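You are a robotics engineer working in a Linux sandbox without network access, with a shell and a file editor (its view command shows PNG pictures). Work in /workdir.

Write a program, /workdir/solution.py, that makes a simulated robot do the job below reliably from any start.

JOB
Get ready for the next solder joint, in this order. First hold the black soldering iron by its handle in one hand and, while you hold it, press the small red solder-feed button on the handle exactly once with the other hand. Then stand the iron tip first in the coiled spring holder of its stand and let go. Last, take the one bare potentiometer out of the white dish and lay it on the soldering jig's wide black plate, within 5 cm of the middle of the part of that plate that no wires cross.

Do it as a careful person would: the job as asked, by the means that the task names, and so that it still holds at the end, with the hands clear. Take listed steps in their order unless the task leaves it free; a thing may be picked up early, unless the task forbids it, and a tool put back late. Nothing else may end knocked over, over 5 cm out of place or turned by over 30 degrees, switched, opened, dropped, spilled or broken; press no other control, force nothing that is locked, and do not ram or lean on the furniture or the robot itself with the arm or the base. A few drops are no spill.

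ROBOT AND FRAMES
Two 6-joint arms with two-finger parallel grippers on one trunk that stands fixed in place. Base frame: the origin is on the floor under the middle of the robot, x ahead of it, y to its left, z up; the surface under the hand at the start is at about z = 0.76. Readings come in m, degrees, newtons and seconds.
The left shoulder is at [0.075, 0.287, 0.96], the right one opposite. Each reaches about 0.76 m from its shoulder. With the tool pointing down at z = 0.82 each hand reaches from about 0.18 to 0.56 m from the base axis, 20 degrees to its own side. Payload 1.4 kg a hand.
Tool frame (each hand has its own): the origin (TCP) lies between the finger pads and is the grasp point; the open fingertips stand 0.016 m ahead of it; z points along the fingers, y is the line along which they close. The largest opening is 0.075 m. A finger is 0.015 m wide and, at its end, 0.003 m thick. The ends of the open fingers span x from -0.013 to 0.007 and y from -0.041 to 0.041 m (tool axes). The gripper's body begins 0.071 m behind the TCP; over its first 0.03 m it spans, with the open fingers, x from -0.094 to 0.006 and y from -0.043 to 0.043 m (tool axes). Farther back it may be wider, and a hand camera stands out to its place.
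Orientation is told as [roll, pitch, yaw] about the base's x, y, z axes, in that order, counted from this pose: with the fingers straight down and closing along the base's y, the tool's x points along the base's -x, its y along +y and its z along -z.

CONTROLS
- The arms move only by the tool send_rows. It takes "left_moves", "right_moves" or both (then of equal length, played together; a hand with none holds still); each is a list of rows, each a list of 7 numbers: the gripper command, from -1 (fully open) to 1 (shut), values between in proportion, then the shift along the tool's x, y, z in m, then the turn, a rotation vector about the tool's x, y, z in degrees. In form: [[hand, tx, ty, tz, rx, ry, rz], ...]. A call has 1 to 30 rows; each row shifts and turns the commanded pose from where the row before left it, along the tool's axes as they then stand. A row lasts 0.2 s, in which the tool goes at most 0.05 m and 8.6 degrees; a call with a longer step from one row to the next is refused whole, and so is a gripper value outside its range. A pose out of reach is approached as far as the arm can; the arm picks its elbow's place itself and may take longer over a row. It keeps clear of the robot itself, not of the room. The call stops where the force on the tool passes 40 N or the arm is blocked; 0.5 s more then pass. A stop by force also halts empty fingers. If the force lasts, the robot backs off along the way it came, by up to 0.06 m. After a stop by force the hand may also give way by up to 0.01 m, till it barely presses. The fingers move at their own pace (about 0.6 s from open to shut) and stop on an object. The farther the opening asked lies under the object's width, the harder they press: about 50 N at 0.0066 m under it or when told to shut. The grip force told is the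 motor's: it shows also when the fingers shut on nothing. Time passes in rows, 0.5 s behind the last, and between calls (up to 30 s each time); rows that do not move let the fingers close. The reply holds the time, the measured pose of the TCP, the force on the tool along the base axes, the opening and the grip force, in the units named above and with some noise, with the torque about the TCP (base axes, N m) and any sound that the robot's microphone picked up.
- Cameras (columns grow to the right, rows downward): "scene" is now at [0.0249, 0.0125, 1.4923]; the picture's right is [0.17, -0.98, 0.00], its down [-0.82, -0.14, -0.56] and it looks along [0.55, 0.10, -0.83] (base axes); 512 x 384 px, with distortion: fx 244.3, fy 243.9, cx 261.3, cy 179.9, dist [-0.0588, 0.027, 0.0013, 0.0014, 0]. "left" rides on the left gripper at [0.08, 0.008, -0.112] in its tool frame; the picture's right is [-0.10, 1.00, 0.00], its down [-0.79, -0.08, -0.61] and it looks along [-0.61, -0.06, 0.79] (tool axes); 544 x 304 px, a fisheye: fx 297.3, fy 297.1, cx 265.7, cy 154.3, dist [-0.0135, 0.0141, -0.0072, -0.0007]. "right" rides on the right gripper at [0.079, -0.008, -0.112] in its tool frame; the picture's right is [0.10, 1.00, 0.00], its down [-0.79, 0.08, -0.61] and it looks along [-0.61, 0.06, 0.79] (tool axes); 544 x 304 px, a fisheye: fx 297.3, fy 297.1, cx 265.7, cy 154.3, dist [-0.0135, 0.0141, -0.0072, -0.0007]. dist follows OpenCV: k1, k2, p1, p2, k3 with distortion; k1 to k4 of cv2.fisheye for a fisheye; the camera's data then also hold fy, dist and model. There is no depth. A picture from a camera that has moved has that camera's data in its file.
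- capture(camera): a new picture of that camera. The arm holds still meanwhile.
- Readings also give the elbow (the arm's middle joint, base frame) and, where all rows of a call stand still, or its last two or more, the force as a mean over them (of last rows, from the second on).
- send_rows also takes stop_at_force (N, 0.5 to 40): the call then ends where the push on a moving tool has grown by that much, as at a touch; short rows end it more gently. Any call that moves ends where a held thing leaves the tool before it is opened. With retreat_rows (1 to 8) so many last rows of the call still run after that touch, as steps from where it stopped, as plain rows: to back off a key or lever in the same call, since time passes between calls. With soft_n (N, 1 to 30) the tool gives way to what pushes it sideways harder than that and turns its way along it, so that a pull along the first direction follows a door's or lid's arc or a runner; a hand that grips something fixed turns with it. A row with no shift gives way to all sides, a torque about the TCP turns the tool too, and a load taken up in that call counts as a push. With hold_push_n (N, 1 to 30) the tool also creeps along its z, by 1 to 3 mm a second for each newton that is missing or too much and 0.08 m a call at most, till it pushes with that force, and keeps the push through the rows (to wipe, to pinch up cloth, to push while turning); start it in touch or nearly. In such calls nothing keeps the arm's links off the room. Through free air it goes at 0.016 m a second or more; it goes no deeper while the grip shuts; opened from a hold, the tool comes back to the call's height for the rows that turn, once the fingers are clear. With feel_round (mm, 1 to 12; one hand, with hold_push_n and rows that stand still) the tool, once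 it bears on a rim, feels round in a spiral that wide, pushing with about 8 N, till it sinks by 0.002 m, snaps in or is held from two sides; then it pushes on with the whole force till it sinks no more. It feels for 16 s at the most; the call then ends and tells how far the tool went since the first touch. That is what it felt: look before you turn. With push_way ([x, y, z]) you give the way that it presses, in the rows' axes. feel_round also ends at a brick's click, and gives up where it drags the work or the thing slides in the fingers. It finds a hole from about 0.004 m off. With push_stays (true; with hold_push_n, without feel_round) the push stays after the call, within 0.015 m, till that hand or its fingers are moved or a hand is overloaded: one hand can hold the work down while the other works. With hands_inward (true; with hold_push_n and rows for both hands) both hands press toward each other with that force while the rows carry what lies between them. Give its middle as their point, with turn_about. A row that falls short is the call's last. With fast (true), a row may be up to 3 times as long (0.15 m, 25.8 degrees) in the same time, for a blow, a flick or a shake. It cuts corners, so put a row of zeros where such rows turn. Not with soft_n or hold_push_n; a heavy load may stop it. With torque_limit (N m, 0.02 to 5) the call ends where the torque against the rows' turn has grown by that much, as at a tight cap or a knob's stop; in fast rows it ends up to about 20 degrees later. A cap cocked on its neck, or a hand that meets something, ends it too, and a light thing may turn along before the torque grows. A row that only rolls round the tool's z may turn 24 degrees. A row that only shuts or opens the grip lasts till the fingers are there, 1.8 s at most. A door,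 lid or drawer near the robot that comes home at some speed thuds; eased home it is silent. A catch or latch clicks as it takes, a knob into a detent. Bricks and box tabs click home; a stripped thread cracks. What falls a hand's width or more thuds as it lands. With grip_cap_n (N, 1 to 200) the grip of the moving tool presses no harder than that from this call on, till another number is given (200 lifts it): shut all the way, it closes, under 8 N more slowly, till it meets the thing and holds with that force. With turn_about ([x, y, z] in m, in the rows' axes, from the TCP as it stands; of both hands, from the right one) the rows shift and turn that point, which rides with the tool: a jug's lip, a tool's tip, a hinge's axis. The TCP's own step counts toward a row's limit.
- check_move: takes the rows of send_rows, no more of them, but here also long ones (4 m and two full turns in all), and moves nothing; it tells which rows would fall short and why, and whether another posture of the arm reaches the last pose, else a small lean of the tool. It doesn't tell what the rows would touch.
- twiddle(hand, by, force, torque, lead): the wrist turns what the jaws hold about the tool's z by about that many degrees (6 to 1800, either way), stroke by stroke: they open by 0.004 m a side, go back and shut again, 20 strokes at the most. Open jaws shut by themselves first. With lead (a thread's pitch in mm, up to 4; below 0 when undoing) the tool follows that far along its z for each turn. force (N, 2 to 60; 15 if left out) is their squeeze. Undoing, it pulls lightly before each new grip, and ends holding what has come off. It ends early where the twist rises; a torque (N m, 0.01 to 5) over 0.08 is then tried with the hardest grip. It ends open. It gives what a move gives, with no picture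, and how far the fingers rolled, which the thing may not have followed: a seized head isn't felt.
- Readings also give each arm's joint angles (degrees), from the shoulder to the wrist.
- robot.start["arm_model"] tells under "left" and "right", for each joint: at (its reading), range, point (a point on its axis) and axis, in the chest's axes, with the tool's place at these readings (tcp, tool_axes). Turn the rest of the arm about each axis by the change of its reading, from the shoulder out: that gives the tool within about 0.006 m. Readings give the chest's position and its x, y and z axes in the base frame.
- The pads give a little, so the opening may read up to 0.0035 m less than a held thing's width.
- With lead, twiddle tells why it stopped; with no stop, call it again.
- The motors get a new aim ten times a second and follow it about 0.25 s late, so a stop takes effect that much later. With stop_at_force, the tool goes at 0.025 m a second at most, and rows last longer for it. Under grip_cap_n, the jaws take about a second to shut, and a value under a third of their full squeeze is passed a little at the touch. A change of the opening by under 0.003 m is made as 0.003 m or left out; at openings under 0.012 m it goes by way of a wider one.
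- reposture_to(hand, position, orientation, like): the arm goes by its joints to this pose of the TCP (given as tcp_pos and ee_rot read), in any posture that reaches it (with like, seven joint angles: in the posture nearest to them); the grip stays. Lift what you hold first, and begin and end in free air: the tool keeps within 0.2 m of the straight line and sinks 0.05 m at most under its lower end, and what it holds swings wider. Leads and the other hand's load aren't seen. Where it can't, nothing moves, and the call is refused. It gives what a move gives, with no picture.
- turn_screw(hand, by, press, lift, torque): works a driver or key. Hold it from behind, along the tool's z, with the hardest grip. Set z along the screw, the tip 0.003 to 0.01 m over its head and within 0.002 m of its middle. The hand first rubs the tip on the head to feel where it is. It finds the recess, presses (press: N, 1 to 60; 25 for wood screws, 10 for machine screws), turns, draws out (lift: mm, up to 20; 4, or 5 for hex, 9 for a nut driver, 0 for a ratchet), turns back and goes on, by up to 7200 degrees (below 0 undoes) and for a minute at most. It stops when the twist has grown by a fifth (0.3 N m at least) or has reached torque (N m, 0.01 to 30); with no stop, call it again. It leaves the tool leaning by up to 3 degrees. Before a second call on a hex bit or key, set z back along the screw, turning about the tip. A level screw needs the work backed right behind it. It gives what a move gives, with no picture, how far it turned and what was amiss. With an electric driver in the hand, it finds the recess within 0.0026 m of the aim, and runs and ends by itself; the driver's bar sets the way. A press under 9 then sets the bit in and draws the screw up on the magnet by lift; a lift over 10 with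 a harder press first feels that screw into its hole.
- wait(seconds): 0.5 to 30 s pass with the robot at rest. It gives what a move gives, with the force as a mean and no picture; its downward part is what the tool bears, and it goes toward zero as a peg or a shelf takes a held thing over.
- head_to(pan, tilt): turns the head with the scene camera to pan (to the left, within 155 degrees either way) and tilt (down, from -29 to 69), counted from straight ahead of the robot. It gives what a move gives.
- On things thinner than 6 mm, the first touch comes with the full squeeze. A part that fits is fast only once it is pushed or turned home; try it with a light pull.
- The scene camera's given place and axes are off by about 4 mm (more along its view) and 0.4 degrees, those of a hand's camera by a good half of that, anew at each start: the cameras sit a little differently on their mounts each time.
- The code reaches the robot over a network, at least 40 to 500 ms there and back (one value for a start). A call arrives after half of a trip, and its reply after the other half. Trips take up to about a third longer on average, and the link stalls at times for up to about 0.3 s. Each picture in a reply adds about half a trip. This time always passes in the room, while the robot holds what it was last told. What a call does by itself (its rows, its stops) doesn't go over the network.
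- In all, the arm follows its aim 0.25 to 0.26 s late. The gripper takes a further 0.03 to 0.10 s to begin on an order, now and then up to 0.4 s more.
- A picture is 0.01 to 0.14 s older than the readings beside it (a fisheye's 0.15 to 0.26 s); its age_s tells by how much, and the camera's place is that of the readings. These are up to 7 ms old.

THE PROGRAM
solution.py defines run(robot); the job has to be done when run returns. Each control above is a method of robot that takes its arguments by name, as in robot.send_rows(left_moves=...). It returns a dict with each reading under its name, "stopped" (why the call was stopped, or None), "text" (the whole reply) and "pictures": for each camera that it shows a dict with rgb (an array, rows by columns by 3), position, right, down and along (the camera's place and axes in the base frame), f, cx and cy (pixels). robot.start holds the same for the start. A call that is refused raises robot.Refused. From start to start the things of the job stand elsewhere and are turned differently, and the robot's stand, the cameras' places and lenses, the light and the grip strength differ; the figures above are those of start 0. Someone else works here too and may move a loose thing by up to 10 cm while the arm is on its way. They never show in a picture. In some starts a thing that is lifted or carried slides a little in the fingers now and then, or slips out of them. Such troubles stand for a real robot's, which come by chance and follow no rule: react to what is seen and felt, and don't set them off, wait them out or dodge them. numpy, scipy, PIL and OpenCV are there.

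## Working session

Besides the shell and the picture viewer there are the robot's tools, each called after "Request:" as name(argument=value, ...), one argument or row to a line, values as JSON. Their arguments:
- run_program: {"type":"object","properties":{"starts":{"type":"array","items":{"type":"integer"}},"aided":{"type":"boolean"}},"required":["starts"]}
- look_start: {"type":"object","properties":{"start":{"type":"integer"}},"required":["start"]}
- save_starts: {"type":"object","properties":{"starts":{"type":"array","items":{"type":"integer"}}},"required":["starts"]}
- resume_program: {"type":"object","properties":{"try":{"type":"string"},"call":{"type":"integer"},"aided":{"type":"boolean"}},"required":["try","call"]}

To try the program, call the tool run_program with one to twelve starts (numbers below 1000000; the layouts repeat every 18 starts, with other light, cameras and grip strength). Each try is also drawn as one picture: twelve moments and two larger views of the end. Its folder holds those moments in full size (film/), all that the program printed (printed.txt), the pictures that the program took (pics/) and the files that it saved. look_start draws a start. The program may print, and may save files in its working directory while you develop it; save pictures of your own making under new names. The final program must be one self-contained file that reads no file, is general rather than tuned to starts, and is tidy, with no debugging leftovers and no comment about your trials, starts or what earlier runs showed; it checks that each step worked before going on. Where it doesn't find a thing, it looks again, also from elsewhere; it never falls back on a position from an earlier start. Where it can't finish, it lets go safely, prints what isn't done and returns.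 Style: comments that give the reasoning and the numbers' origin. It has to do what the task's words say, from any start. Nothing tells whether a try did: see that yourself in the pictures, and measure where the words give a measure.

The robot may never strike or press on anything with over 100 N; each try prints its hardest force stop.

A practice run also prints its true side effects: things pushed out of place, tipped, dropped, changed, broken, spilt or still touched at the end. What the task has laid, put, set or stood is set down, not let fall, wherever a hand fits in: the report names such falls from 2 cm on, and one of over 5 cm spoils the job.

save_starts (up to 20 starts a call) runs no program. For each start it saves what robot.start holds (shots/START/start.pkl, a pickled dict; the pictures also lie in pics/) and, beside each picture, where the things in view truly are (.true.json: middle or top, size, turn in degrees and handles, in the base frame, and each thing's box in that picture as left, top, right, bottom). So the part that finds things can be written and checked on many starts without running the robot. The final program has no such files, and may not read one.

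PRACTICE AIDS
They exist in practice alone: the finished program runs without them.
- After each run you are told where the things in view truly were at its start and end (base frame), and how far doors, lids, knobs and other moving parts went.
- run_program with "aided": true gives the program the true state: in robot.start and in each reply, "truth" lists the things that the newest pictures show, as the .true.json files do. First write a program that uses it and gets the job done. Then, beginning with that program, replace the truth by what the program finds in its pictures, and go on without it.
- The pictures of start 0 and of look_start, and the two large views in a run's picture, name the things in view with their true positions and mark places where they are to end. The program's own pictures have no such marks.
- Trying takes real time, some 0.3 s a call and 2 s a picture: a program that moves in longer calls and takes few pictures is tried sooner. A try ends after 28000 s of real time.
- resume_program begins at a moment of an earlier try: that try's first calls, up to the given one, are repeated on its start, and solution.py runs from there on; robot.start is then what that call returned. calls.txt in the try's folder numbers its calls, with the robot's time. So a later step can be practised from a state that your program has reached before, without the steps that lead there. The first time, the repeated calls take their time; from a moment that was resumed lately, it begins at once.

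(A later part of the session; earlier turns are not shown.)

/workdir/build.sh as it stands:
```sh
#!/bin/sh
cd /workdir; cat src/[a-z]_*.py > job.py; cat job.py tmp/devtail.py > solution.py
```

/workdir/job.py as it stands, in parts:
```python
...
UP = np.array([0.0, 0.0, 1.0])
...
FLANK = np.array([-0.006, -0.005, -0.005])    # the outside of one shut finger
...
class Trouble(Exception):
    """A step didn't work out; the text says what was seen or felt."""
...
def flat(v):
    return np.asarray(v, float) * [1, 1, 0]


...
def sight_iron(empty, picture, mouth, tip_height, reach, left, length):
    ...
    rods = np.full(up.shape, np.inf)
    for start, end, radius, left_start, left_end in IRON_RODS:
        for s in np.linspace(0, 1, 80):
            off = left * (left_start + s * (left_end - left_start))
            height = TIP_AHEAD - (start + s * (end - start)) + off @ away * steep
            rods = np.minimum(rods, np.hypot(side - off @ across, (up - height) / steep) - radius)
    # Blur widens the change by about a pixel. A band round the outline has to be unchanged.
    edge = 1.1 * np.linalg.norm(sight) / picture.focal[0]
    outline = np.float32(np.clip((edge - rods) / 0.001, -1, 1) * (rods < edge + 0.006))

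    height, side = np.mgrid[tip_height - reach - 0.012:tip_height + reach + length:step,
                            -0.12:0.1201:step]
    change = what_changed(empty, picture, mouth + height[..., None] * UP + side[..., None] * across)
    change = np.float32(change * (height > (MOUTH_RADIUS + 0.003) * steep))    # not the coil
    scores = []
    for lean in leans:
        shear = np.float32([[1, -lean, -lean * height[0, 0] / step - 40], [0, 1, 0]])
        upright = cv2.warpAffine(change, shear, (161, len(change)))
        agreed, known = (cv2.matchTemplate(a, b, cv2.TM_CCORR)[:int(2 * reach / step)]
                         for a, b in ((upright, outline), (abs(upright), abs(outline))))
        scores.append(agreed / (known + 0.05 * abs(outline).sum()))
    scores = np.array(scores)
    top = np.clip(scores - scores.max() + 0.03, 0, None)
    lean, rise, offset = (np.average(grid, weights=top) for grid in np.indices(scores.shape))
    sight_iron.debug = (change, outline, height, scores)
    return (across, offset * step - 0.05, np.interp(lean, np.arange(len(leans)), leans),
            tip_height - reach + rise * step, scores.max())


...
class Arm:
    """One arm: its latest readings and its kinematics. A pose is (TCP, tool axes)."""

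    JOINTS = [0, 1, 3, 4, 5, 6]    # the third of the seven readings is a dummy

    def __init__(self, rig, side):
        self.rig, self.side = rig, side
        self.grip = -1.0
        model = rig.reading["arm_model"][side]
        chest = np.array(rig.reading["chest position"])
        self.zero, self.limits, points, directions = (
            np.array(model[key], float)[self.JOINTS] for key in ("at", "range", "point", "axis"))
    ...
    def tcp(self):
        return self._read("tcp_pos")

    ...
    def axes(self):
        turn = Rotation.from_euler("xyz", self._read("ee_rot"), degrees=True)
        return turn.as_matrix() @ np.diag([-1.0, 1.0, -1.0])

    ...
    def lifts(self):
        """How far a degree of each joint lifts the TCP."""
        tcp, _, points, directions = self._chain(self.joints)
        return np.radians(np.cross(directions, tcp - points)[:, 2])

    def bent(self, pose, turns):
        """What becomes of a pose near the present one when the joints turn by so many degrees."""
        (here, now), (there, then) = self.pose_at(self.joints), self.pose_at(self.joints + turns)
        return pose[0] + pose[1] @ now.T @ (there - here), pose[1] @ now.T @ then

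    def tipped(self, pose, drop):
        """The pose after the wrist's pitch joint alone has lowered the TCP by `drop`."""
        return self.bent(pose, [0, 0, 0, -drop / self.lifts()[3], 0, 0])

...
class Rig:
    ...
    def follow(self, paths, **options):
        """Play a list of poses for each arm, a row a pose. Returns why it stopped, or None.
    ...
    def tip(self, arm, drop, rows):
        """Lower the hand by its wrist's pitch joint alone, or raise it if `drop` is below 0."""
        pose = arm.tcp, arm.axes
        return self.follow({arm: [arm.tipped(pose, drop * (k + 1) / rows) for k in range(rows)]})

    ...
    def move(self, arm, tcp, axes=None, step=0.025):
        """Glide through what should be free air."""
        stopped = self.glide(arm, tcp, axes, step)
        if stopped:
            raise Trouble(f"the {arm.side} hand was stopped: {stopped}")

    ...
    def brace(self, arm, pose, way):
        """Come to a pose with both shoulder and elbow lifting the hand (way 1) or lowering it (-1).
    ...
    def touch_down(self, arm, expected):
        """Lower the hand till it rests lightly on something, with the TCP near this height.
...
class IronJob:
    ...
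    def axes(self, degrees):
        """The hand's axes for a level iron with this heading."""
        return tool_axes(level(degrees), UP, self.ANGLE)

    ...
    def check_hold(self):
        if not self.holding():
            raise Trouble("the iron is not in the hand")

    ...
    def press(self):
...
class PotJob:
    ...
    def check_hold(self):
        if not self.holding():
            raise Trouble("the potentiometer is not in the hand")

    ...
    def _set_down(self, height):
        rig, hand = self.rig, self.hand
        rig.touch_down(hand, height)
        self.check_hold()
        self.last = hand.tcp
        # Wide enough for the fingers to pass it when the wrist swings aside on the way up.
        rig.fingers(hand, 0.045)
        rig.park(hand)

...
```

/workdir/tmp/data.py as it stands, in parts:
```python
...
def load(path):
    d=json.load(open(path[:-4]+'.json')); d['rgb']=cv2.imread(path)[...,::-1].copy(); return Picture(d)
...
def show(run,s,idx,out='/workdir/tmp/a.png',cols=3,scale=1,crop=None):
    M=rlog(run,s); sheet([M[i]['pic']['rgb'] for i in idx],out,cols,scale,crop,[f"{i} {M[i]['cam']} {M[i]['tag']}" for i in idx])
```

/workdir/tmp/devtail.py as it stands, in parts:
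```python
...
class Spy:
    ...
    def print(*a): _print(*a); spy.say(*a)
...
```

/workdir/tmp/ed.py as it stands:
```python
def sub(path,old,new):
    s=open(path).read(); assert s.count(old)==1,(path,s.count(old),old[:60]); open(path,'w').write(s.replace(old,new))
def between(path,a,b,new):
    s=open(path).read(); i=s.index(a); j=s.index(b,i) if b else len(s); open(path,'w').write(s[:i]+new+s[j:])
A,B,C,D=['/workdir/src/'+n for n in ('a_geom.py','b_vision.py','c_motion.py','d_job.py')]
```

```bash
cd /workdir; python3 - <<'EOF'
import sys; sys.path.insert(0,'tmp')
from ed import *
sub(B,'''        agreed, known = (cv2.matchTemplate(a, b, cv2.TM_CCORR)[:int(2 * reach / step)]
                         for a, b in ((upright, outline), (abs(upright), abs(outline))))
        scores.append(agreed / (known + 0.05 * abs(outline).sum()))
''','''        agreed, known, shown = (
            cv2.matchTemplate(a, b, cv2.TM_CCORR)[:int(2 * reach / step)]
            for a, b in ((upright, outline), (abs(upright), abs(outline)), (upright, body)))
        # Behind a finger nothing disagrees with the outline, so a quarter of it has to show.
        scores.append(np.minimum(agreed / (known + 0.05 * abs(outline).sum()),
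                                 4 * shown / body.sum()))
''')
sub(B,'''    outline = np.float32(np.clip((edge - rods) / 0.001, -1, 1) * (rods < edge + 0.006))
''','''    outline = np.float32(np.clip((edge - rods) / 0.001, -1, 1) * (rods < edge + 0.006))
    body = np.maximum(outline, 0)
''')
EOF
./build.sh; python3 tmp/replay2.py tmp/m_new.pkl; python3 - <<'EOF'
import pickle,numpy as np
a,b=[pickle.load(open(f'/workdir/tmp/m_{n}.pkl','rb')) for n in('old','new')]
print('changed')
for k in a:
    if abs(np.array(a[k][:3])-b[k][:3]).max()>0.5 or abs(a[k][3]-b[k][3])>0.02: print(k,np.round(a[k][:4],2),np.round(b[k][:4],2))
print(sorted((round(float(v[3]),2),k) for k,v in b.items())[:12])
EOF
```

```text
36_54 p42 stands [ -6.39  -4.57 -59.8    0.8   -7.     0.67   8.  ]
36_56 p24 scene [ 1.76 -2.86 52.45  0.68  1.    0.59 16.  ]
36_56 p54 scene [ -0.3   -2.58   4.64   0.66   0.     0.54 -15.  ]
36_56 p58 stands [ -6.17  -3.02 -66.06   0.68  -7.     0.61  15.  ]
36_58 p46 stands [  0.43 -15.19 -70.96   0.79   2.     0.67 -13.  ]
36_60 p24 scene [ -0.4   -0.91  45.76   0.81   1.     0.68 -14.  ]
36_60 p28 stands [ -0.48 -10.4  -68.05   0.74  -1.     0.67  14.  ]
36_62 p28 scene [ -3.23  -0.85  54.12   0.7   -3.     0.56 -18.  ]
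36_64 p40 stands [ -0.68  -3.19 -64.12   0.82   0.     0.68 -15.  ]
38_66 p34 stands [ -1.86  -4.18 -57.18   0.79  -3.     0.65  12.  ]
38_67 p49 scene [-46.    -6.67  31.35   0.35 -50.     0.32 -21.  ]
38_67 p69 stands [  1.75   1.65 -55.22   0.73   5.     0.7  -10.  ]
38_69 p47 stands [ -3.02  -3.17 -80.1    0.76  -3.     0.61  12.  ]
38_71 p40 stands [ -1.18  -5.14 -59.85   0.8   -2.     0.65  13.  ]
38_73 p32 scene [ -6.9   -0.7  -29.77   0.72  -8.     0.58   7.  ]
38_73 p33 stands [ -4.31  -5.94 -66.18   0.82  -4.     0.68 -19.  ]
38_74 p42 stands [  1.45 -10.93 -63.59   0.72   2.     0.6  -13.  ]
38_76 p44 scene [ -5.02   2.71  54.59   0.77  -5.     0.66 -20.  ]
38_76 p54 stands [ -1.09  -9.41 -77.15   0.77  -1.     0.63 -16.  ]
38_77 p24 scene [ -9.68   0.92  82.94   0.76 -10.     0.63   5.  ]
206
changed
38_67 p36 left [ 1.6  -4.62 21.89  0.75] [ 4.59 -4.48 19.9   0.75]
38_67 p39 left [-5.13 -2.41 32.07  0.75] [ 4.47 -1.12 27.55  0.75]
38_67 p42 left [-7.76 -3.65 32.61  0.74] [13.57 -1.41 21.31  0.74]
38_67 p45 left [-9.49 -3.68 30.58  0.73] [23.82  0.23  7.62  0.73]
38_67 p48 left [-33.18  -6.49  46.89   0.74] [33.62  2.75  8.51  0.67]
38_67 p58 left [-31.68  -5.65  29.24   0.75] [ 3.02 -4.05 26.23  0.71]
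38_67 p64 left [-2.13 -1.11 30.26  0.77] [ 1.83 -0.53 30.61  0.77]
[(0.35, '38_67 p49 scene'), (0.66, '36_56 p54 scene'), (0.67, '38_67 p48 left'), (0.68, '36_56 p24 scene'), (0.68, '36_56 p58 stands'), (0.69, '38_67 p67 left'), (0.69, '38_74 p35 scene'), (0.7, '36_62 p28 scene'), (0.71, '38_67 p58 left'), (0.71, '38_67 p62 scene'), (0.72, '38_67 p46 scene'), (0.72, '38_73 p32 scene')]
```

```bash
cd /workdir; ./v 38 'braced|step|clicks' | cut -c1-150 | sed 's/\[c[0-9]* p[0-9]* //'
```

```text
== /workdir/runs/038_start66
t78.0] braced [-0.067  -1.3733  0.0641] [ 72.6  39.4  96.4 -29.6 128.4 -75.6] [ -1.9   3.5 119.   55.7  79.3  98.1]
t83.3] step 17.2 18.8 0 [-0.1  0.   0.5  5.3 -0.2 -0.2] [0. 0. 0. 0. 0. 0.]
t84.8] step 18.7 18.8 0 [ 0.   0.   0.5  5.4 -0.3 -0.2] [0. 0. 0. 0. 0. 0.]
t86.3] step 20.2 18.9 0 [-0.1  0.   0.5  5.4 -0.3 -0.3] [0. 0. 0. 0. 0. 0.]
t87.8] step 21.7 18.9 0 [ 0.   0.   0.6  5.4 -0.3 -0.3] [0. 0. 0. 0. 0. 0.]
t89.4] step 23.2 20.1 1 [-0.1 -0.1  0.5  5.9 -0.6 -0.3] [0.  0.  0.  0.2 0.  0. ]
t90.9] step 24.7 20.6 1 [-0.1 -0.1  0.5  6.1 -0.7 -0.3] [0.1 0.  0.  0.2 0.  0. ]
t92.4] step 26.2 20.6 1 [-0.1 -0.1  0.4  6.5 -0.7 -0.3] [0.1 0.  0.  0.2 0.  0. ]
t94.0] step 27.7 20.9 1 [ 0.  -0.1  0.3  6.8 -0.7 -0.3] [0.1 0.  0.  0.2 0.  0. ]
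t95.9] clicks 1
== /workdir/runs/038_start67
t66.3] braced [ 0.8481 -1.4097  1.6984] [ 69.   45.4  94.6 -34.8 125.  -77.5] [ -4.3   3.6 118.6  55.9  79.6  95.8]
t71.0] step 18.9 21.8 0 [0.1 0.2 0.4 5.5 0.3 0. ] [0. 0. 0. 0. 0. 0.]
t72.1] step 20.4 21.8 0 [0.1 0.2 0.5 5.5 0.3 0. ] [ 0.  -0.1  0.   0.   0.   0. ]
t73.3] step 21.9 22.4 0 [0.1 0.2 0.4 6.  0.2 0. ] [ 0.  -0.1  0.   0.   0.   0. ]
t74.5] step 23.4 22.4 0 [0.1 0.2 0.4 6.  0.2 0. ] [ 0.  -0.1  0.   0.   0.   0. ]
t75.7] step 24.9 22.5 1 [ 0.   0.2  0.3  6.3  0.2 -0.1] [ 0.  -0.1  0.   0.   0.   0. ]
t76.9] step 26.4 23.6 1 [ 0.1  0.2 -0.1  7.3  0.2 -0.2] [ 0.  -0.1  0.   0.   0.1  0. ]
t78.1] step 27.9 23.6 1 [ 0.1  0.2 -0.1  7.2  0.2 -0.2] [ 0.  -0.1  0.   0.   0.1  0. ]
t79.2] step 29.4 23.8 1 [ 0.1  0.2 -0.2  7.5  0.2 -0.2] [ 0.  -0.1  0.1  0.   0.1  0. ]
t80.8] clicks 1
== /workdir/runs/038_start68
t89.7] braced [ 0.1947  0.2844 -0.6341] [ 62.   46.5  91.3 -33.2 118.4 -80.3] [ -0.3  18.9 100.6  58.8  79.5  99.9]
t94.3] step 16.6 17.7 0 [0.  0.3 0.1 4.3 0.  0. ] [0. 0. 0. 0. 0. 0.]
t95.5] step 18.1 18.3 0 [ 0.   0.3  0.   4.7 -0.1  0. ] [0. 0. 0. 0. 0. 0.]
t96.6] step 19.6 18.3 0 [ 0.   0.3  0.   4.7 -0.1  0. ] [0. 0. 0. 0. 0. 0.]
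t97.8] step 21.1 18.3 0 [ 0.   0.3  0.   4.7 -0.1 -0.1] [0. 0. 0. 0. 0. 0.]
t99.0] step 22.6 19.4 1 [ 0.   0.3 -0.3  5.4  0.   0.1] [0.  0.  0.  0.  0.1 0. ]
t100.2] step 24.1 19.8 1 [ 0.   0.3 -0.3  5.7 -0.1 -0.1] [0.  0.  0.  0.  0.1 0. ]
t101.4] step 25.6 19.8 1 [ 0.1  0.3 -0.4  5.8 -0.1  0. ] [0.  0.  0.  0.  0.1 0. ]
t102.6] step 27.1 19.8 1 [ 0.   0.3 -0.5  6.1 -0.1 -0.1] [0.  0.  0.  0.  0.1 0. ]
t104.1] clicks 1
== /workdir/runs/038_start69
t103.5] braced [ 0.1114  0.0658 -0.3716] [ 65.3  47.7  92.9 -35.5 121.6 -79. ] [ -3.9   8.9 112.9  56.2  79.1  96.1]
t108.7] step 16.9 18.9 0 [0.1 0.1 0.4 5.2 0.1 0. ] [0. 0. 0. 0. 0. 0.]
t110.2] step 18.4 18.9 0 [0.  0.1 0.3 5.2 0.1 0. ] [0. 0. 0. 0. 0. 0.]
t111.7] step 19.9 19.3 0 [ 0.   0.1  0.3  5.5  0.1 -0.2] [0.  0.  0.  0.1 0.  0. ]
t113.3] step 21.4 19.3 0 [-0.1  0.   0.2  5.8  0.1 -0.2] [0. 0. 0. 0. 0. 0.]
t114.7] step 22.9 19.6 0 [ 0.   0.1  0.1  5.9  0.1 -0.3] [0. 0. 0. 0. 0. 0.]
t116.2] step 24.4 20.4 1 [ 0.   0.1 -0.5  7.4  0.3 -0.2] [0.  0.  0.  0.  0.1 0. ]
t117.7] step 25.9 20.2 1 [ 0.   0.1 -0.4  7.3  0.2 -0.4] [0.  0.  0.  0.  0.1 0. ]
t119.2] step 27.4 20.3 1 [ 0.   0.1 -0.4  7.3  0.2 -0.4] [0.  0.  0.  0.  0.1 0. ]
t120.7] step 28.9 20.7 1 [ 0.1  0.1 -0.4  7.5  0.2 -0.5] [0.  0.  0.  0.  0.1 0.1]
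t122.5] clicks 1
== /workdir/runs/038_start70
t69.6] braced [-0.0215  0.5748 -1.6134] [ 63.2  47.1  88.7 -30.8 119.6 -79.9] [ -1.1  19.  100.   59.   79.7  99.1]
t74.3] step 15.7 15.8 0 [0.  0.2 0.  4.3 0.  0. ] [0. 0. 0. 0. 0. 0.]
t75.5] step 17.2 16.2 0 [ 0.   0.2 -0.1  4.5  0.  -0.1] [0.  0.  0.  0.1 0.  0. ]
t76.8] step 18.7 16.3 0 [ 0.   0.2 -0.1  4.6 -0.1 -0.1] [0.  0.  0.  0.1 0.  0. ]
t78.1] step 20.2 16.2 0 [ 0.   0.2 -0.1  4.5 -0.1 -0.1] [0.  0.  0.  0.1 0.  0. ]
t79.4] step 21.7 16.4 0 [ 0.   0.2 -0.7  5.9  0.1 -0.1] [0. 0. 0. 0. 0. 0.]
t80.7] step 23.2 17.1 1 [ 0.   0.2 -0.6  6.  -0.1 -0.1] [0. 0. 0. 0. 0. 0.]
t82.0] step 24.7 17.4 1 [ 0.   0.2 -0.6  6.  -0.1 -0.1] [0. 0. 0. 0. 0. 0.]
t83.2] step 26.2 17.4 1 [ 0.   0.2 -0.6  6.  -0.1 -0.2] [0. 0. 0. 0. 0. 0.]
t84.5] step 27.7 17.5 1 [ 0.   0.2 -0.8  6.6 -0.1 -0.3] [0.  0.  0.1 0.  0.  0. ]
t86.1] clicks 1
== /workdir/runs/038_start71
t62.4] braced [ 0.4097 -1.8306  1.9399] [ 71.3  45.2  93.1 -32.7 127.2 -76.3] [ -4.5   4.  118.4  56.4  79.5  95.5]
t66.9] step 19.1 18.7 0 [ 0.   0.2  0.2  5.2  0.2 -0.2] [ 0.  -0.1  0.   0.  -0.1  0. ]
t68.1] step 20.6 19.3 0 [-0.1  0.1  0.2  5.5  0.1 -0.2] [ 0.  -0.1  0.   0.1 -0.1  0. ]
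t69.2] step 22.1 19.4 1 [ 0.   0.1  0.1  6.   0.1 -0.2] [ 0.  -0.1  0.   0.1 -0.1  0. ]
t70.4] step 23.6 19.8 1 [ 0.   0.2 -0.1  6.3  0.1 -0.2] [ 0.  -0.1  0.   0.1  0.   0. ]
t71.6] step 25.1 20.3 1 [ 0.   0.2 -0.2  6.8  0.1 -0.3] [ 0.  -0.1  0.   0.1  0.   0. ]
t72.7] step 26.6 20.2 1 [ 0.   0.2 -0.2  6.8  0.1 -0.4] [ 0.  -0.1  0.   0.1  0.   0. ]
t74.3] clicks 1
== /workdir/runs/038_start72
t73.1] braced [ 0.5964 -1.2185  1.5649] [ 69.   45.   92.5 -32.1 125.  -77.3] [ -4.    9.1 112.9  56.6  79.5  96.1]
t78.0] step 18.7 20.3 0 [-0.1  0.2  0.4  5.2 -0.2 -0.2] [0. 0. 0. 0. 0. 0.]
t79.5] step 20.2 20.1 0 [-0.1  0.2  0.2  5.6 -0.1 -0.3] [0. 0. 0. 0. 0. 0.]
t80.8] step 21.7 20.6 0 [-0.1  0.2  0.2  5.7  0.  -0.4] [0.  0.  0.  0.  0.  0.1]
t82.1] step 23.2 21 0 [ 0.   0.2  0.1  6.1  0.  -0.2] [0.  0.  0.  0.  0.  0.1]
t83.5] step 24.7 21.5 0 [-0.1  0.2  0.1  6.3 -0.1 -0.4] [0.  0.  0.  0.  0.  0.1]
t84.8] step 26.2 21.7 1 [ 0.   0.2  0.   6.6 -0.1 -0.4] [0.  0.  0.  0.  0.  0.1]
t86.3] step 27.7 22 1 [ 0.   0.2 -0.3  7.2 -0.1 -0.3] [0.  0.  0.  0.  0.  0.1]
t87.6] step 29.2 21.9 1 [ 0.   0.2 -0.4  7.5 -0.1 -0.4] [0.  0.  0.  0.  0.  0.1]
t89.0] step 30.7 22.6 1 [ 0.   0.2 -0.6  8.1 -0.1 -0.4] [0.  0.  0.  0.  0.1 0.1]
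t90.7] clicks 1
== /workdir/runs/038_start73
t63.5] braced [ 0.31   -0.3678 -1.1072] [ 71.5  41.4  97.9 -33.1 127.4 -76.2] [ -4.4   3.6 119.1  55.8  79.3  95.6]
t68.2] step 16.1 17.2 0 [0.1 0.2 0.  5.1 0.2 0. ] [-0.1  0.   0.   0.   0.   0. ]
t69.5] step 17.6 18.9 0 [0.1 0.2 0.  5.6 0.2 0. ] [ 0.   0.   0.   0.  -0.1  0. ]
t70.7] step 19.1 19.3 0 [ 0.   0.3  0.   5.6  0.1 -0.1] [ 0.   0.   0.   0.  -0.1  0. ]
t72.0] step 20.6 19.3 0 [ 0.   0.3  0.   5.7  0.1 -0.2] [ 0.   0.   0.   0.  -0.1  0. ]
t73.2] step 22.1 20.5 1 [ 0.1  0.3 -0.2  6.5  0.1 -0.1] [ 0.   0.   0.   0.  -0.1  0. ]
t74.5] step 23.6 20.7 1 [ 0.1  0.2 -0.4  7.1  0.1 -0.1] [0.  0.  0.1 0.1 0.  0. ]
t75.7] step 25.1 20.7 1 [ 0.   0.2 -0.4  7.1  0.  -0.2] [0.  0.  0.1 0.  0.  0. ]
t77.0] step 26.6 21 1 [ 0.1  0.3 -0.4  7.2  0.1 -0.2] [0.  0.  0.1 0.1 0.  0. ]
t78.6] clicks 1
== /workdir/runs/038_start74
t99.2] braced [ 0.0651 -1.0199  1.2247] [ 71.1  43.3  97.1 -34.5 127.  -76.5] [ -4.2   4.6 117.7  56.2  79.5  95.6]
t104.1] step 18.4 18 0 [0.  0.3 0.4 4.7 0.3 0. ] [0. 0. 0. 0. 0. 0.]
t105.3] step 19.9 19.2 1 [0.  0.3 0.2 5.4 0.2 0. ] [0. 0. 0. 0. 0. 0.]
t106.6] step 21.4 19.3 1 [0.  0.3 0.2 5.4 0.2 0. ] [0.  0.  0.1 0.  0.  0. ]
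t107.9] step 22.9 19.5 1 [0.  0.3 0.2 5.5 0.2 0. ] [0.  0.  0.1 0.  0.  0. ]
t109.2] step 24.4 19.7 1 [ 0.   0.3  0.2  5.6  0.1 -0.1] [0.  0.  0.1 0.  0.  0. ]
t111.2] clicks 1
== /workdir/runs/038_start75
t59.8] braced [-0.5332  0.2573 -1.6759] [ 70.2  43.9  95.5 -33.4 126.3 -76.8] [ -4.    8.3 114.   56.2  79.3  96.1]
t64.5] step 15.5 15.8 0 [-0.1  0.1  0.2  4.7 -0.1 -0.2] [ 0.  -0.1  0.   0.   0.   0. ]
t65.8] step 17 16 0 [-0.1  0.1  0.1  4.8 -0.1 -0.2] [ 0.  -0.1  0.   0.   0.   0. ]
t67.1] step 18.5 16 0 [-0.1  0.1  0.1  4.9 -0.1 -0.3] [ 0.  -0.1  0.   0.   0.   0. ]
t68.3] step 20 16 0 [-0.1  0.1  0.1  4.8 -0.1 -0.3] [ 0.  -0.1  0.   0.   0.   0. ]
t69.6] step 21.5 17.2 1 [-0.1  0.1  0.1  5.3 -0.3 -0.2] [ 0.  -0.1  0.   0.1  0.   0. ]
t70.9] step 23 16.9 1 [-0.1  0.1 -0.3  6.  -0.2 -0.6] [ 0.  -0.1  0.   0.   0.   0. ]
t72.1] step 24.5 17.2 1 [ 0.   0.1 -0.3  6.1 -0.2 -0.6] [ 0.  -0.1  0.   0.   0.   0. ]
t73.4] step 26 17.4 1 [ 0.   0.1 -0.3  6.3 -0.2 -0.6] [ 0.  -0.1  0.   0.   0.   0. ]
t75.1] clicks 1
== /workdir/runs/038_start76
t100.3] braced [ 0.3616 -0.6983  0.3805] [ 60.3  54.2  81.4 -31.6 117.  -81.1] [-3.3 21.5 96.6 59.9 79.6 96.8]
t104.9] step 17.6 14 1 [-0.1  0.1  0.4  3.4 -0.1 -0.1] [ 0.   0.  -0.1  0.1  0.   0. ]
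t106.1] step 19.1 14.2 1 [-0.1  0.1  0.3  3.6 -0.1 -0.2] [ 0.   0.  -0.1  0.1  0.   0. ]
t107.3] step 20.6 14.6 1 [-0.1  0.   0.1  4.2 -0.1 -0.2] [ 0.   0.  -0.1  0.1  0.1  0. ]
t108.9] clicks 1
== /workdir/runs/038_start77
t63.5] braced [ 0.1079 -0.3616 -0.7994] [ 61.2  49.2  82.4 -27.1 117.6 -80.6] [-3.1 25.5 91.  61.9 79.4 97.2]
t68.4] step 16.5 17.2 0 [ 0.   0.2  0.1  4.3  0.2 -0.2] [0. 0. 0. 0. 0. 0.]
t69.7] step 18 17.1 0 [ 0.   0.2  0.1  4.4  0.1 -0.3] [0. 0. 0. 0. 0. 0.]
t71.1] step 19.5 17.3 0 [ 0.   0.2  0.1  4.4  0.1 -0.3] [0. 0. 0. 0. 0. 0.]
t72.4] step 21 17.4 0 [ 0.   0.2  0.1  4.4  0.1 -0.3] [0. 0. 0. 0. 0. 0.]
t73.7] step 22.5 18.6 1 [ 0.   0.2 -0.1  5.1  0.  -0.3] [0.  0.  0.  0.1 0.  0. ]
t75.0] step 24 18.5 1 [ 0.   0.2 -0.1  5.1  0.  -0.3] [0.  0.  0.  0.1 0.  0. ]
t76.4] step 25.5 18.6 1 [ 0.   0.2 -0.3  5.7  0.1 -0.3] [0.  0.  0.  0.1 0.  0. ]
t77.7] step 27 18.5 1 [ 0.   0.2 -0.3  5.6  0.  -0.5] [0.  0.  0.  0.1 0.  0. ]
t79.5] clicks 1
```

```bash
cd /workdir; ls -t tmp/*.py | head -12; ls tmp/old; cat runs/037_start36/dev.txt | cut -c1-200 | sed -n 10,60p
```

```text
tmp/replay2.py
tmp/replay.py
tmp/q.py
tmp/e1.py
tmp/lab.py
tmp/devtail.py
tmp/p3.py
tmp/chk2.py
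tmp/p2.py
tmp/vl3.py
tmp/chk.py
tmp/wrapper.py
solution_036.py
solution_038.py
src_033
src_034
src_037
src_038
src_ctx7
[c47 p14 t52.4] hover [-0.2993 -1.9369 27.4124] share 0
[c55 p18 t57.8] hover [ 0.4775 -0.0231 29.317 ] share 0.5778
[c56 p19 t57.8] joints [ 71.3  39.7  95.8 -24.1 127.  -76.4] [ -4.1   8.9 113.   56.9  80.5  95.4]
[c64 p19 t69.5] While pressing the iron's button and standing it in its coil: row 1 steps farther than a row can; nothing moved.
[c67 p19 t79.1] press at [ 0.3741 -0.2526  0.91  ] 80 0
[c72 p21 t83.0] in hand [0.0503 0.0044 0.0018] button [ 0.3867 -0.2026  0.9205]
[c77 p23 t92.9] left sees [ 0.3826 -0.2062  0.9223] [ 0.4648 -0.7701 -0.4369]
[c85 p27 t99.3] hover [ 1.1111 -0.6347 28.6098] share 0
[c92 p31 t104.1] hover [ 0.2923 -1.0449 29.8279] share 0.6069
[c93 p32 t104.1] joints [ 71.3  39.4  96.  -24.5 127.2 -76.6] [ -4.5   8.8 113.1  56.9  79.4  95.6]
[c99 p32 t113.6] While pressing the iron's button and standing it in its coil: row 1 steps farther than a row can; nothing moved.
[c102 p32 t123.1] press at [ 0.3741 -0.2526  0.91  ] 80 0
[c107 p34 t127.1] in hand [0.0498 0.0047 0.0017] button [ 0.3883 -0.2034  0.9194]
[c112 p36 t137.0] left sees [ 0.3842 -0.207   0.9215] [ 0.4621 -0.775  -0.431 ]
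[c120 p40 t143.4] hover [-1.118  -2.6367 30.3737] share 0
[c128 p44 t149.1] hover [ 1.3333 -2.1621 31.9856] share 0.9156
[c129 p45 t149.1] joints [ 71.   39.9  95.  -24.  127.1 -76.7] [ -4.7   9.2 113.1  56.6  79.1  95.6]
[c137 p45 t160.8]   *  ['heard: click, click']
[c137 p45 t160.8] While pressing the iron's button and standing it in its coil: row 1 steps farther than a row can; nothing moved.
[c140 p45 t170.3] press at [ 0.3741 -0.2526  0.91  ] 80 0
[c145 p47 t174.3] in hand [0.0498 0.0047 0.0017] button [ 0.3885 -0.2034  0.9184]
[c150 p49 t184.1] left sees [ 0.3843 -0.207   0.9206] [ 0.4487 -0.7837 -0.4295]
[c158 p53 t190.3] hover [-0.1261 -2.2445 31.1564] share 0
[c166 p57 t196.1] hover [ 1.244  -2.3362 31.0039] share 0.8689
[c167 p58 t196.1] joints [ 71.   40.1  95.1 -24.2 126.9 -76.8] [ -4.5   9.2 113.2  56.5  79.5  95.8]
[c175 p58 t207.8] While pressing the iron's button and standing it in its coil: row 1 steps farther than a row can; nothing moved.
[c178 p58 t217.6] press at [ 0.3741 -0.2526  0.91  ] 80 0
[c183 p60 t221.5] in hand [0.0501 0.0044 0.0017] button [ 0.3874 -0.2024  0.9186]
[c188 p62 t231.7] left sees [ 0.3834 -0.2059  0.9207] [ 0.4608 -0.7771 -0.4287]
[c196 p66 t238.1] hover [-0.8337 -1.2121 28.3784] share 0
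[c203 p70 t242.8] hover [-0.1736  1.5118 29.2533] share 0.2747
[c204 p71 t242.8] joints [ 71.1  39.2  96.5 -24.4 127.1 -76.6] [ -4.5   9.2 113.2  56.7  79.2  95.7]
[c210 p71 t252.4] While pressing the iron's button and standing it in its coil: row 1 steps farther than a row can; nothing moved.
[c213 p71 t262.0] press at [ 0.3741 -0.2526  0.91  ] 80 0
[c218 p73 t266.0] in hand [0.0496 0.0045 0.0016] button [ 0.3872 -0.203   0.9181]
[c223 p75 t275.8] left sees [ 0.3834 -0.2063  0.92  ] [ 0.4615 -0.7788 -0.425 ]
[c231 p79 t282.1] hover [ 0.8132 -1.7499 28.7096] share 0
[c239 p83 t287.6] hover [ 0.4305 -0.2215 27.4139] share 0.4852
[c240 p84 t287.6] joints [ 71.1  39.8  95.5 -23.4 127.1 -76.3] [ -4.4   9.3 113.   56.8  79.5  95.7]
[c247 p84 t297.9] While pressing the iron's button and standing it in its coil: row 1 steps farther than a row can; nothing moved.
[c250 p84 t307.5] press at [ 0.3741 -0.2526  0.91  ] 80 0
[c255 p86 t311.4] in hand [0.0497 0.0044 0.0017] button [ 0.3878 -0.2031  0.918 ]
[c260 p88 t321.4] left sees [ 0.3832 -0.2068  0.9198] [ 0.441  -0.774  -0.4545]
[c268 p92 t327.9] hover [-0.9223 -1.1334 28.0131] share 0
[c275 p96 t332.6] hover [-0.3493 -0.0205 29.5766] share 0.3951
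[c276 p97 t332.6] joints [ 71.2  39.6  96.1 -24.4 127.2 -76.5] [ -4.5   9.2 113.2  56.5  79.4  95.6]
[c282 p97 t342.4] While pressing the iron's button and standing it in its coil: row 1 steps farther than a row can; nothing moved.
[c297 p97 t369.2] creep [18.8 16.4 14.2 12.9  9.4  6.2  4.8  2.4  0.3  0.1 -0.1]
[c301 p97 t375.6] Not done: pressing the iron's button and standing it in its coil, since row 1 steps farther than a row can; nothing moved.
[c301 p97 t375.6] Not done: one press of the feed button; it clicked 0 times.
[c301 p97 t375.6] END
```

```bash
cd /workdir; cat tmp/lab.py; cat tmp/e1.py | head -60; python3 - <<'EOF'
import json
t=json.load(open('/workdir/shots/0/pics/000_scene.true.json')); t=t['things'] if isinstance(t,dict) else t
for x in t:
    if 'button' in x['name'] or 'pot' in x['name'] or 'dish' in x['name'] or 'tray' in x['name']: print(x)
EOF
```

```text
# ---- press lab
class Lab(IronJob):
    def _stroke(self, button, axes):
        rig, presser, holder = self.rig, self.rig.left, self.hand
        rel=(button-holder.tcp)@holder.axes
        def trav(): return ([round(t['now']*1000,1) for t in rig.reading.get('truth',[]) if t['name']=='solder feed button'] or [-1])[0]
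        rig.robot.capture(camera='right')
        log('joints',presser.joints,holder.joints)
        NEAR=np.array([-0.003,-0.004,0.004])
        def oriented(dip,roll):
            a=turned(axes[:,0],dip*(1 if (turned(axes[:,0],1)@axes)[2,2]<axes[2,2] else -1))@axes
            return turned(a[:,2],roll)@a
        K=[('K2',NEAR,7,0),('K1',NEAR,0,0),('K0',FLANK,0,0),('K3',NEAR,7,7),('K4',NEAR,7,-7)]
        for rep in range(2):
          for k,(name,point,dip,roll) in enumerate(K):
            rows=1 if (k+rep)%2==0 else 3
            c0=rig.clicks; a=oriented(dip,roll)
            touch=holder.tcp+holder.axes@rel+0.005*UP-a@point,a
            if rep or k:
                base=holder.tcp,holder.axes
                rig.follow({holder:[holder.nodded(n) for n in (3,3,1,-0.7)]})
                touch=holder.tcp+holder.axes@rel+0.005*UP-a@point,a
            rig.place(presser,*presser.tipped(touch,-0.02)); self.check_hold()
            top=presser.tcp[2]; drop=top-touch[0][2]
            rig.tip(presser,drop,12); h=[presser.tcp[2]]; tr=[trav()]
            while len(h)<22 and rig.clicks==c0 and (len(h)<3 or h[-3]-h[-1]>0.00075):
                rig.tip(presser,0.0015,2); drop+=0.0015; h.append(presser.tcp[2]); tr.append(trav())
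            c1=rig.clicks; r0=holder.tcp; l0=presser.tcp
            rig.tip(presser,0.024,rows); c2=rig.clicks; t=trav(); r1=holder.tcp; l1=presser.tcp
            if rep==0: rig.robot.capture(camera='right')
            rig.tip(presser,-drop-0.03,4); c3=rig.clicks
            log('S',name,'rows',rows,'clicks',c1-c0,c2-c1,c3-c2,'travel',t,'right',((r1-r0)*1000).round(1),'left',((l1-l0)*1000).round(1),'h',((np.array(h)-touch[0][2])*1000).round(1).tolist(),tr,'xz',round(a[2,0],2))
        self.presses=1
IronJob=Lab
class PotJob:
    NAME='x'
    def __init__(s,rig): pass
    def attempt(s): pass
def _dbg(rig,tag):
    T={t['name']:t for t in reversed(rig.reading.get('truth',[]))}
    log(tag,{n:T[n].get('centre',T[n].get('top')) for n in ('soldering iron','spring holder','tip sponge','iron stand') if n in T})
import sys; sys.path.insert(0,'/workdir/tmp')
from ed import *
between(C,'    def tipped(self, pose, drop):','    def solve(self, pose):','''    def lifts(self):
        """How far a degree of each joint lifts the TCP."""
        tcp, _, points, directions = self._chain(self.joints)
        return np.radians(np.cross(directions, tcp - points)[:, 2])

    def bent(self, pose, turns):
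        """What becomes of a pose near the present one when the joints turn by so many degrees."""
        (here, now), (there, then) = self.pose_at(self.joints), self.pose_at(self.joints + turns)
        return pose[0] + pose[1] @ now.T @ (there - here), pose[1] @ now.T @ then

    def tipped(self, pose, drop):
        """The pose after the wrist's pitch joint alone has lowered the TCP by `drop`."""
        return self.bent(pose, [0, 0, 0, -drop / self.lifts()[3], 0, 0])

''')
sub(C,'''    def swing(self, goals):''','''    def brace(self, arm, pose, way):
        """Come to a pose with both shoulder and elbow lifting the hand (way 1) or lowering it (-1).

        A joint's friction holds some newtons against the way that it last came, and none the
        other way. The run-up of 1.2 degrees is three times the jerks in which these joints move.
        """
        self.place(arm, *arm.bent(pose, -way * np.sign(arm.lifts()) * [0, 1.2, 1.2, 0, 0, 0]))
        self.move(arm, *pose, 0.004)
        self.place(arm, *pose)

    def swing(self, goals):''')
between(D,'''        def presser_side(degrees):''','''        def aim_again():''','''        # The iron stays low and near the clear place where it lay, in case it slips. But it is held
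        # where both arms are well folded, since a stretched one sways, and far enough out for the
        # left wrist to pass the trunk. These headings are easy for both wrists.
        tcp = np.clip(self.lay[0], [0.35, -0.25, 0.91], [0.48, -0.21, 0.91])
        ahead, side = 80, level(148)
        # A holder that gave way under the press would let the button out again. So its joints
        # come from below; its wrist nods the tip down and up.
        rig.move(holder, tcp - 0.012 * UP, self.axes(ahead))
        rig.brace(holder, (tcp, self.axes(ahead)), 1)
        rig.follow({holder: [holder.bent((holder.tcp, holder.axes), [0, 0, 0, 0, nod, 0])
                             for nod in (3, 3, 1, -0.7)]})
        self.check_hold()

        whole, in_hand = self._button_in_hand()
        button = holder.tcp + holder.axes @ in_hand
        # The shut fingers lie across the iron, one flank down, the camera toward the tip. A
        # fingertip's edge would dig into the button and catch on it; the flat flank doesn't.
        # It slopes by 11 degrees, so it is nearly level when the fingers dip by 17.
        axes = tool_axes(-side * np.cos(np.radians(17)) - UP * np.sin(np.radians(17)),
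                         np.cross(side, UP), 0)
        log("in hand", in_hand, "button", button)

''')
between(D,'''    def _stroke(self, button, axes):''','''    def _withdraw_left(self):''','''    def _stroke(self, button, axes):
        """One press, made slowly and by the wrist's pitch joint alone, with the others braced.

        The button clicks at 0.0012 of its travel, and again if it has been out by 0.0007. A hand
        that comes fast bounces so far, and a joint that is pushed back jerks farther.
        """
        rig, presser = self.rig, self.rig.left
        heard = rig.clicks
        touch = button + 0.005 * UP - axes @ FLANK, axes    # the button is seen by its side
{'name': 'solder feed button', 'centre': [0.356, -0.208, 0.782], 'handles': [[0.356, -0.208, 0.784]], 'moves': 'slides', 'axis': [0.0, 0.0, -1.0], 'now': -0.0, 'shut_open': [0.0, 0.002]}
{'name': 'jig-held potentiometer', 'centre': [0.52, 0.286, 0.773], 'size': [0.014, 0.014, 0.017], 'yaw': -90.0, 'tilt': 16, 'foot_top_z': [0.763, 0.783]}
{'name': 'potentiometer shaft', 'centre': [0.344, 0.036, 0.77], 'handles': [[0.344, 0.035, 0.77]], 'moves': 'turns', 'axis': [0.09, 0.99, 0.05], 'pivot': [0.344, 0.038, 0.77], 'now': 150.0, 'shut_open': [0.0, 300.0]}
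{'name': 'jig-held potentiometer', 'centre': [0.345, 0.048, 0.772], 'size': [0.014, 0.014, 0.017], 'yaw': -95.0, 'tilt': 3, 'foot_top_z': [0.763, 0.781]}
{'name': 'potentiometer shaft', 'centre': [0.36, 0.034, 0.77], 'handles': [[0.36, 0.033, 0.77]], 'moves': 'turns', 'axis': [0.09, 0.99, 0.05], 'pivot': [0.36, 0.036, 0.77], 'now': 150.0, 'shut_open': [0.0, 300.0]}
{'name': 'potentiometer shaft', 'centre': [0.375, 0.033, 0.77], 'handles': [[0.375, 0.032, 0.77]], 'moves': 'turns', 'axis': [0.09, 0.99, 0.05], 'pivot': [0.376, 0.035, 0.77], 'now': 150.0, 'shut_open': [0.0, 300.0]}
{'name': 'jig-held potentiometer', 'centre': [0.361, 0.046, 0.772], 'size': [0.014, 0.014, 0.017], 'yaw': -95.0, 'tilt': 3, 'foot_top_z': [0.763, 0.781]}
{'name': 'potentiometer shaft', 'centre': [0.391, 0.031, 0.77], 'handles': [[0.391, 0.031, 0.77]], 'moves': 'turns', 'axis': [0.09, 0.99, 0.05], 'pivot': [0.391, 0.034, 0.77], 'now': 150.0, 'shut_open': [0.0, 300.0]}
{'name': 'jig-held potentiometer', 'centre': [0.376, 0.045, 0.772], 'size': [0.014, 0.014, 0.017], 'yaw': -95.0, 'tilt': 3, 'foot_top_z': [0.763, 0.781]}
```

```bash
cd /workdir; for r in 36 38; do for d in runs/0${r}_start*; do grep creep $d/dev.txt | tail -1 | sed 's/.*creep//' ; done; done; grep -h "gap 0.01\|over plate\|END" runs/038_start7[0-3]/dev.txt | cut -c1-120
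```

```text
 [20.4 20.1 18.3 18.1 16.6 15.5 13.7  9.9  8.1  6.1  3.8  1.4  0.7 -1.9 -2.1 -2.3]
 [20.6 17.2 15.  13.4 10.   8.5  6.6  5.4  5.3]
 [20.  18.1 16.1 13.9 11.7  9.7  7.5  5.3  3.3  1.6  1.5  1.3]
 [21.2 21.2 20.9 20.3 17.9 15.6 14.  11.7  9.   6.   4.8  2.4  1.3 -0.9 -1.  -1.3]
 [20.7 19.5 17.1 14.9 11.6 10.5  8.7  5.6  2.7  2.6  0.3  0.2  0.3]
 [19.9 19.2 16.5 13.3 11.6  8.9  6.9  4.2  1.5 -0.3 -2.1 -2.3 -2.7]
 [20.3 18.5 15.5 13.2 10.3  7.8  6.3  4.2  2.2  2.   2.6]
 [22.2 20.7 20.3 18.8 16.3 14.6 12.8 10.5  7.4  5.8  3.6  0.9 -0.9 -3.6 -4.8 -4.8]
 [20.5 18.9 16.3 14.5 11.5  9.8  7.2  4.9  2.8  2.5  2.3]
 [22.3 21.9 20.3 17.7 17.1 15.4 13.6 12.2  9.9  6.4  3.9  1.9  0.6 -0.3 -0.1]
 [18.7 15.1 13.5 11.6  8.9  8.2  5.   3.1  1.   0.8  0.6]
 [19.6 18.9 18.5 17.6 14.8 12.8 10.1  7.   6.3  4.6  1.8 -0.5 -1.7 -1.8]
 [22.1 21.3 19.3 16.6 15.1 12.2 10.   8.5  6.1  3.6  0.9 -0.1 -0.3]
 [18.3 16.5 14.3 13.3 12.   9.6  6.9  4.8  3.   1.8  1.7]
 [24.7 20.9 19.9 17.5 15.9 13.1 11.1  8.8  7.   4.3  2.6 -0.2 -0.3 -0.4]
 [22.6 22.2 21.7 20.1 17.4 15.1 12.8 10.9  7.8  5.7  4.2  1.8  0.7  0.6]
 [23.6 22.6 21.6 18.2 16.  14.3 11.9  9.6  6.7  5.9  3.8  1.2 -0.6 -1.1 -1.1]
 [19.4 18.1 16.2 13.3 10.7  8.6  6.9  4.2  2.3  1.4  0.2 -0.1 -0.1]
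 [20.9 19.9 18.3 17.6 17.2 16.  12.6 10.5  8.7  6.7  4.5  2.9  0.2 -1.6 -1.9 -2.1]
 [19.6 17.  15.6 12.1 10.2  8.2  5.5  3.7  2.3  2.   1.9]
 [21.2 18.1 16.6 13.7 10.8  9.   6.8  4.   3.7  3.4]
 [22.8 22.4 21.7 20.4 17.9 15.6 12.9 11.3  9.2  7.2  5.3  2.4  0.9 -0.6 -0.8 -1. ]
 [18.1 18.1 16.6 14.1 12.2 10.7  7.6  6.   3.1  1.   0.7  0.5]
 [19.9 18.1 15.6 13.  10.3  8.7  6.6  4.5  2.9 -0.6 -1.6 -2. ]
[c158 p48 t178.6] gap 0.0143
[c159 p48 t180.0] gap 0.014
[c163 p49 t186.5] over plate [0.4422 0.1037 0.779 ] [0.4441 0.1045 0.8229] 0.014
[c186 p52 t209.4] END
[c160 p49 t163.8] gap 0.0145
[c161 p49 t165.1] gap 0.0141
[c165 p50 t171.9] over plate [0.3443 0.0039 0.779 ] [0.3494 0.0048 0.8236] 0.0139
[c186 p53 t191.6] END
[c158 p44 t199.6] gap 0.0149
[c159 p44 t200.5] gap 0.0146
[c163 p45 t208.0] over plate [0.3873 0.1    0.779 ] [0.3892 0.1039 0.818 ] 0.0146
[c187 p48 t233.7] END
[c150 p42 t176.7] gap 0.0139
[c151 p42 t178.0] gap 0.0139
[c155 p43 t185.1] over plate [0.292 0.    0.779] [0.2946 0.0006 0.8227] 0.0139
[c174 p46 t205.2] END
```

```bash
cd /workdir; python3 - <<'EOF'
import sys; sys.path.insert(0,'tmp')
from ed import *
sub(C,'''    def tipped(self, pose, drop):
        """The pose after the wrist's pitch joint alone has lowered the TCP by `drop`."""
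        return self.bent(pose, [0, 0, 0, -drop / self.lifts()[3], 0, 0])
''','''    def tipped(self, pose, drop):
        """The pose after the wrist's pitch joint has lowered the TCP by `drop`.

        The elbow is told 0.22 of that turn: so much would it be pushed back by a press.
        """
        turns = np.array([0, 0, self.ELBOW, 1, 0, 0])
        return self.bent(pose, turns * -drop / (self.lifts() @ turns))
''')
sub(C,'''    JOINTS = [0, 1, 3, 4, 5, 6] ''','''    ELBOW = 0.22
    JOINTS = [0, 1, 3, 4, 5, 6] ''')
sub(D,'''        rig.touch_down(hand, height)
        self.check_hold()
        self.last = hand.tcp
''','''        # The height is true to 0.005, and so much too deep the soft arm presses with under 3 N.
        for _ in range(2):
            if hand.tcp[2] > height + 0.002:
                rig.move(hand, flat(hand.tcp) + UP * (height - 0.003), step=0.004)
                log("lowered", (hand.tcp[2] - height) * 1000)
        self.check_hold()
        self.last = hand.tcp
''')
EOF
cat > tmp/lab.py <<'EOF'

# ---- press lab
class Lab(IronJob):
    def _stroke(self, button, axes):
        rig, presser, holder = self.rig, self.rig.left, self.hand
        rel=(button-holder.tcp)@holder.axes
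        def trav(): return ([round(t['now']*1000,1) for t in rig.reading.get('truth',[]) if t['name']=='solder feed button'] or [-1])[0]
        rig.robot.capture(camera='right')
        first=int(abs(button[0])*1e4)%3
        for k in range(6):
            name='ABC'[(k+first)%3]
            Arm.ELBOW=0.0 if name=='A' else 0.22
            step=0.0015 if name=='A' else 0.002
            if k: rig.follow({holder:[holder.bent((holder.tcp, holder.axes), [0, 0, 0, 0, nod, 0]) for nod in (2.5, 2.5, 0.8, 0)]})
            touch=holder.tcp+holder.axes@rel+0.005*UP-axes@FLANK,axes
            c0=rig.clicks
            rig.brace(presser, presser.tipped(touch, -0.016), -1); self.check_hold()
            top=presser.tcp[2]; drop=top-touch[0][2]-0.005; j0=presser.joints; r0=holder.tcp
            rig.tip(presser,drop,10); tr=[trav()]; j3=[]; cl=[rig.clicks-c0]
            further=6 if name=='A' else 5
            for _ in range(30 if name=='A' else 22):
                if rig.clicks>c0 and name=='C':
                    rig.tip(presser,0.012,8); drop+=0.012; further=0
                else:
                    further-=rig.clicks>c0
                    rig.tip(presser,step,3); drop+=step
                tr.append(trav()); cl.append(rig.clicks-c0); j3.append(round(float((presser.joints-j0)[2]),1))
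                if not further: break
            r1=holder.tcp
            rig.tip(presser,-drop-0.005,5)
            log('S',name,k,'clicks',rig.clicks-c0,'max',max(tr),'drop',round(drop*1000),' '.join(f"{t}{'*' if i and cl[i]>cl[i-1] or not i and cl[0] else ''}" for i,t in enumerate(tr)),'| j3',*j3,'| right',((r1-r0)*1000).round(1))
        if not rig.clicks: raise Trouble('no click')
IronJob=Lab
EOF
./build.sh; cat job.py tmp/lab.py tmp/devtail.py > solution.py; python3 -c "import solution"
```

```text
(no output)
```

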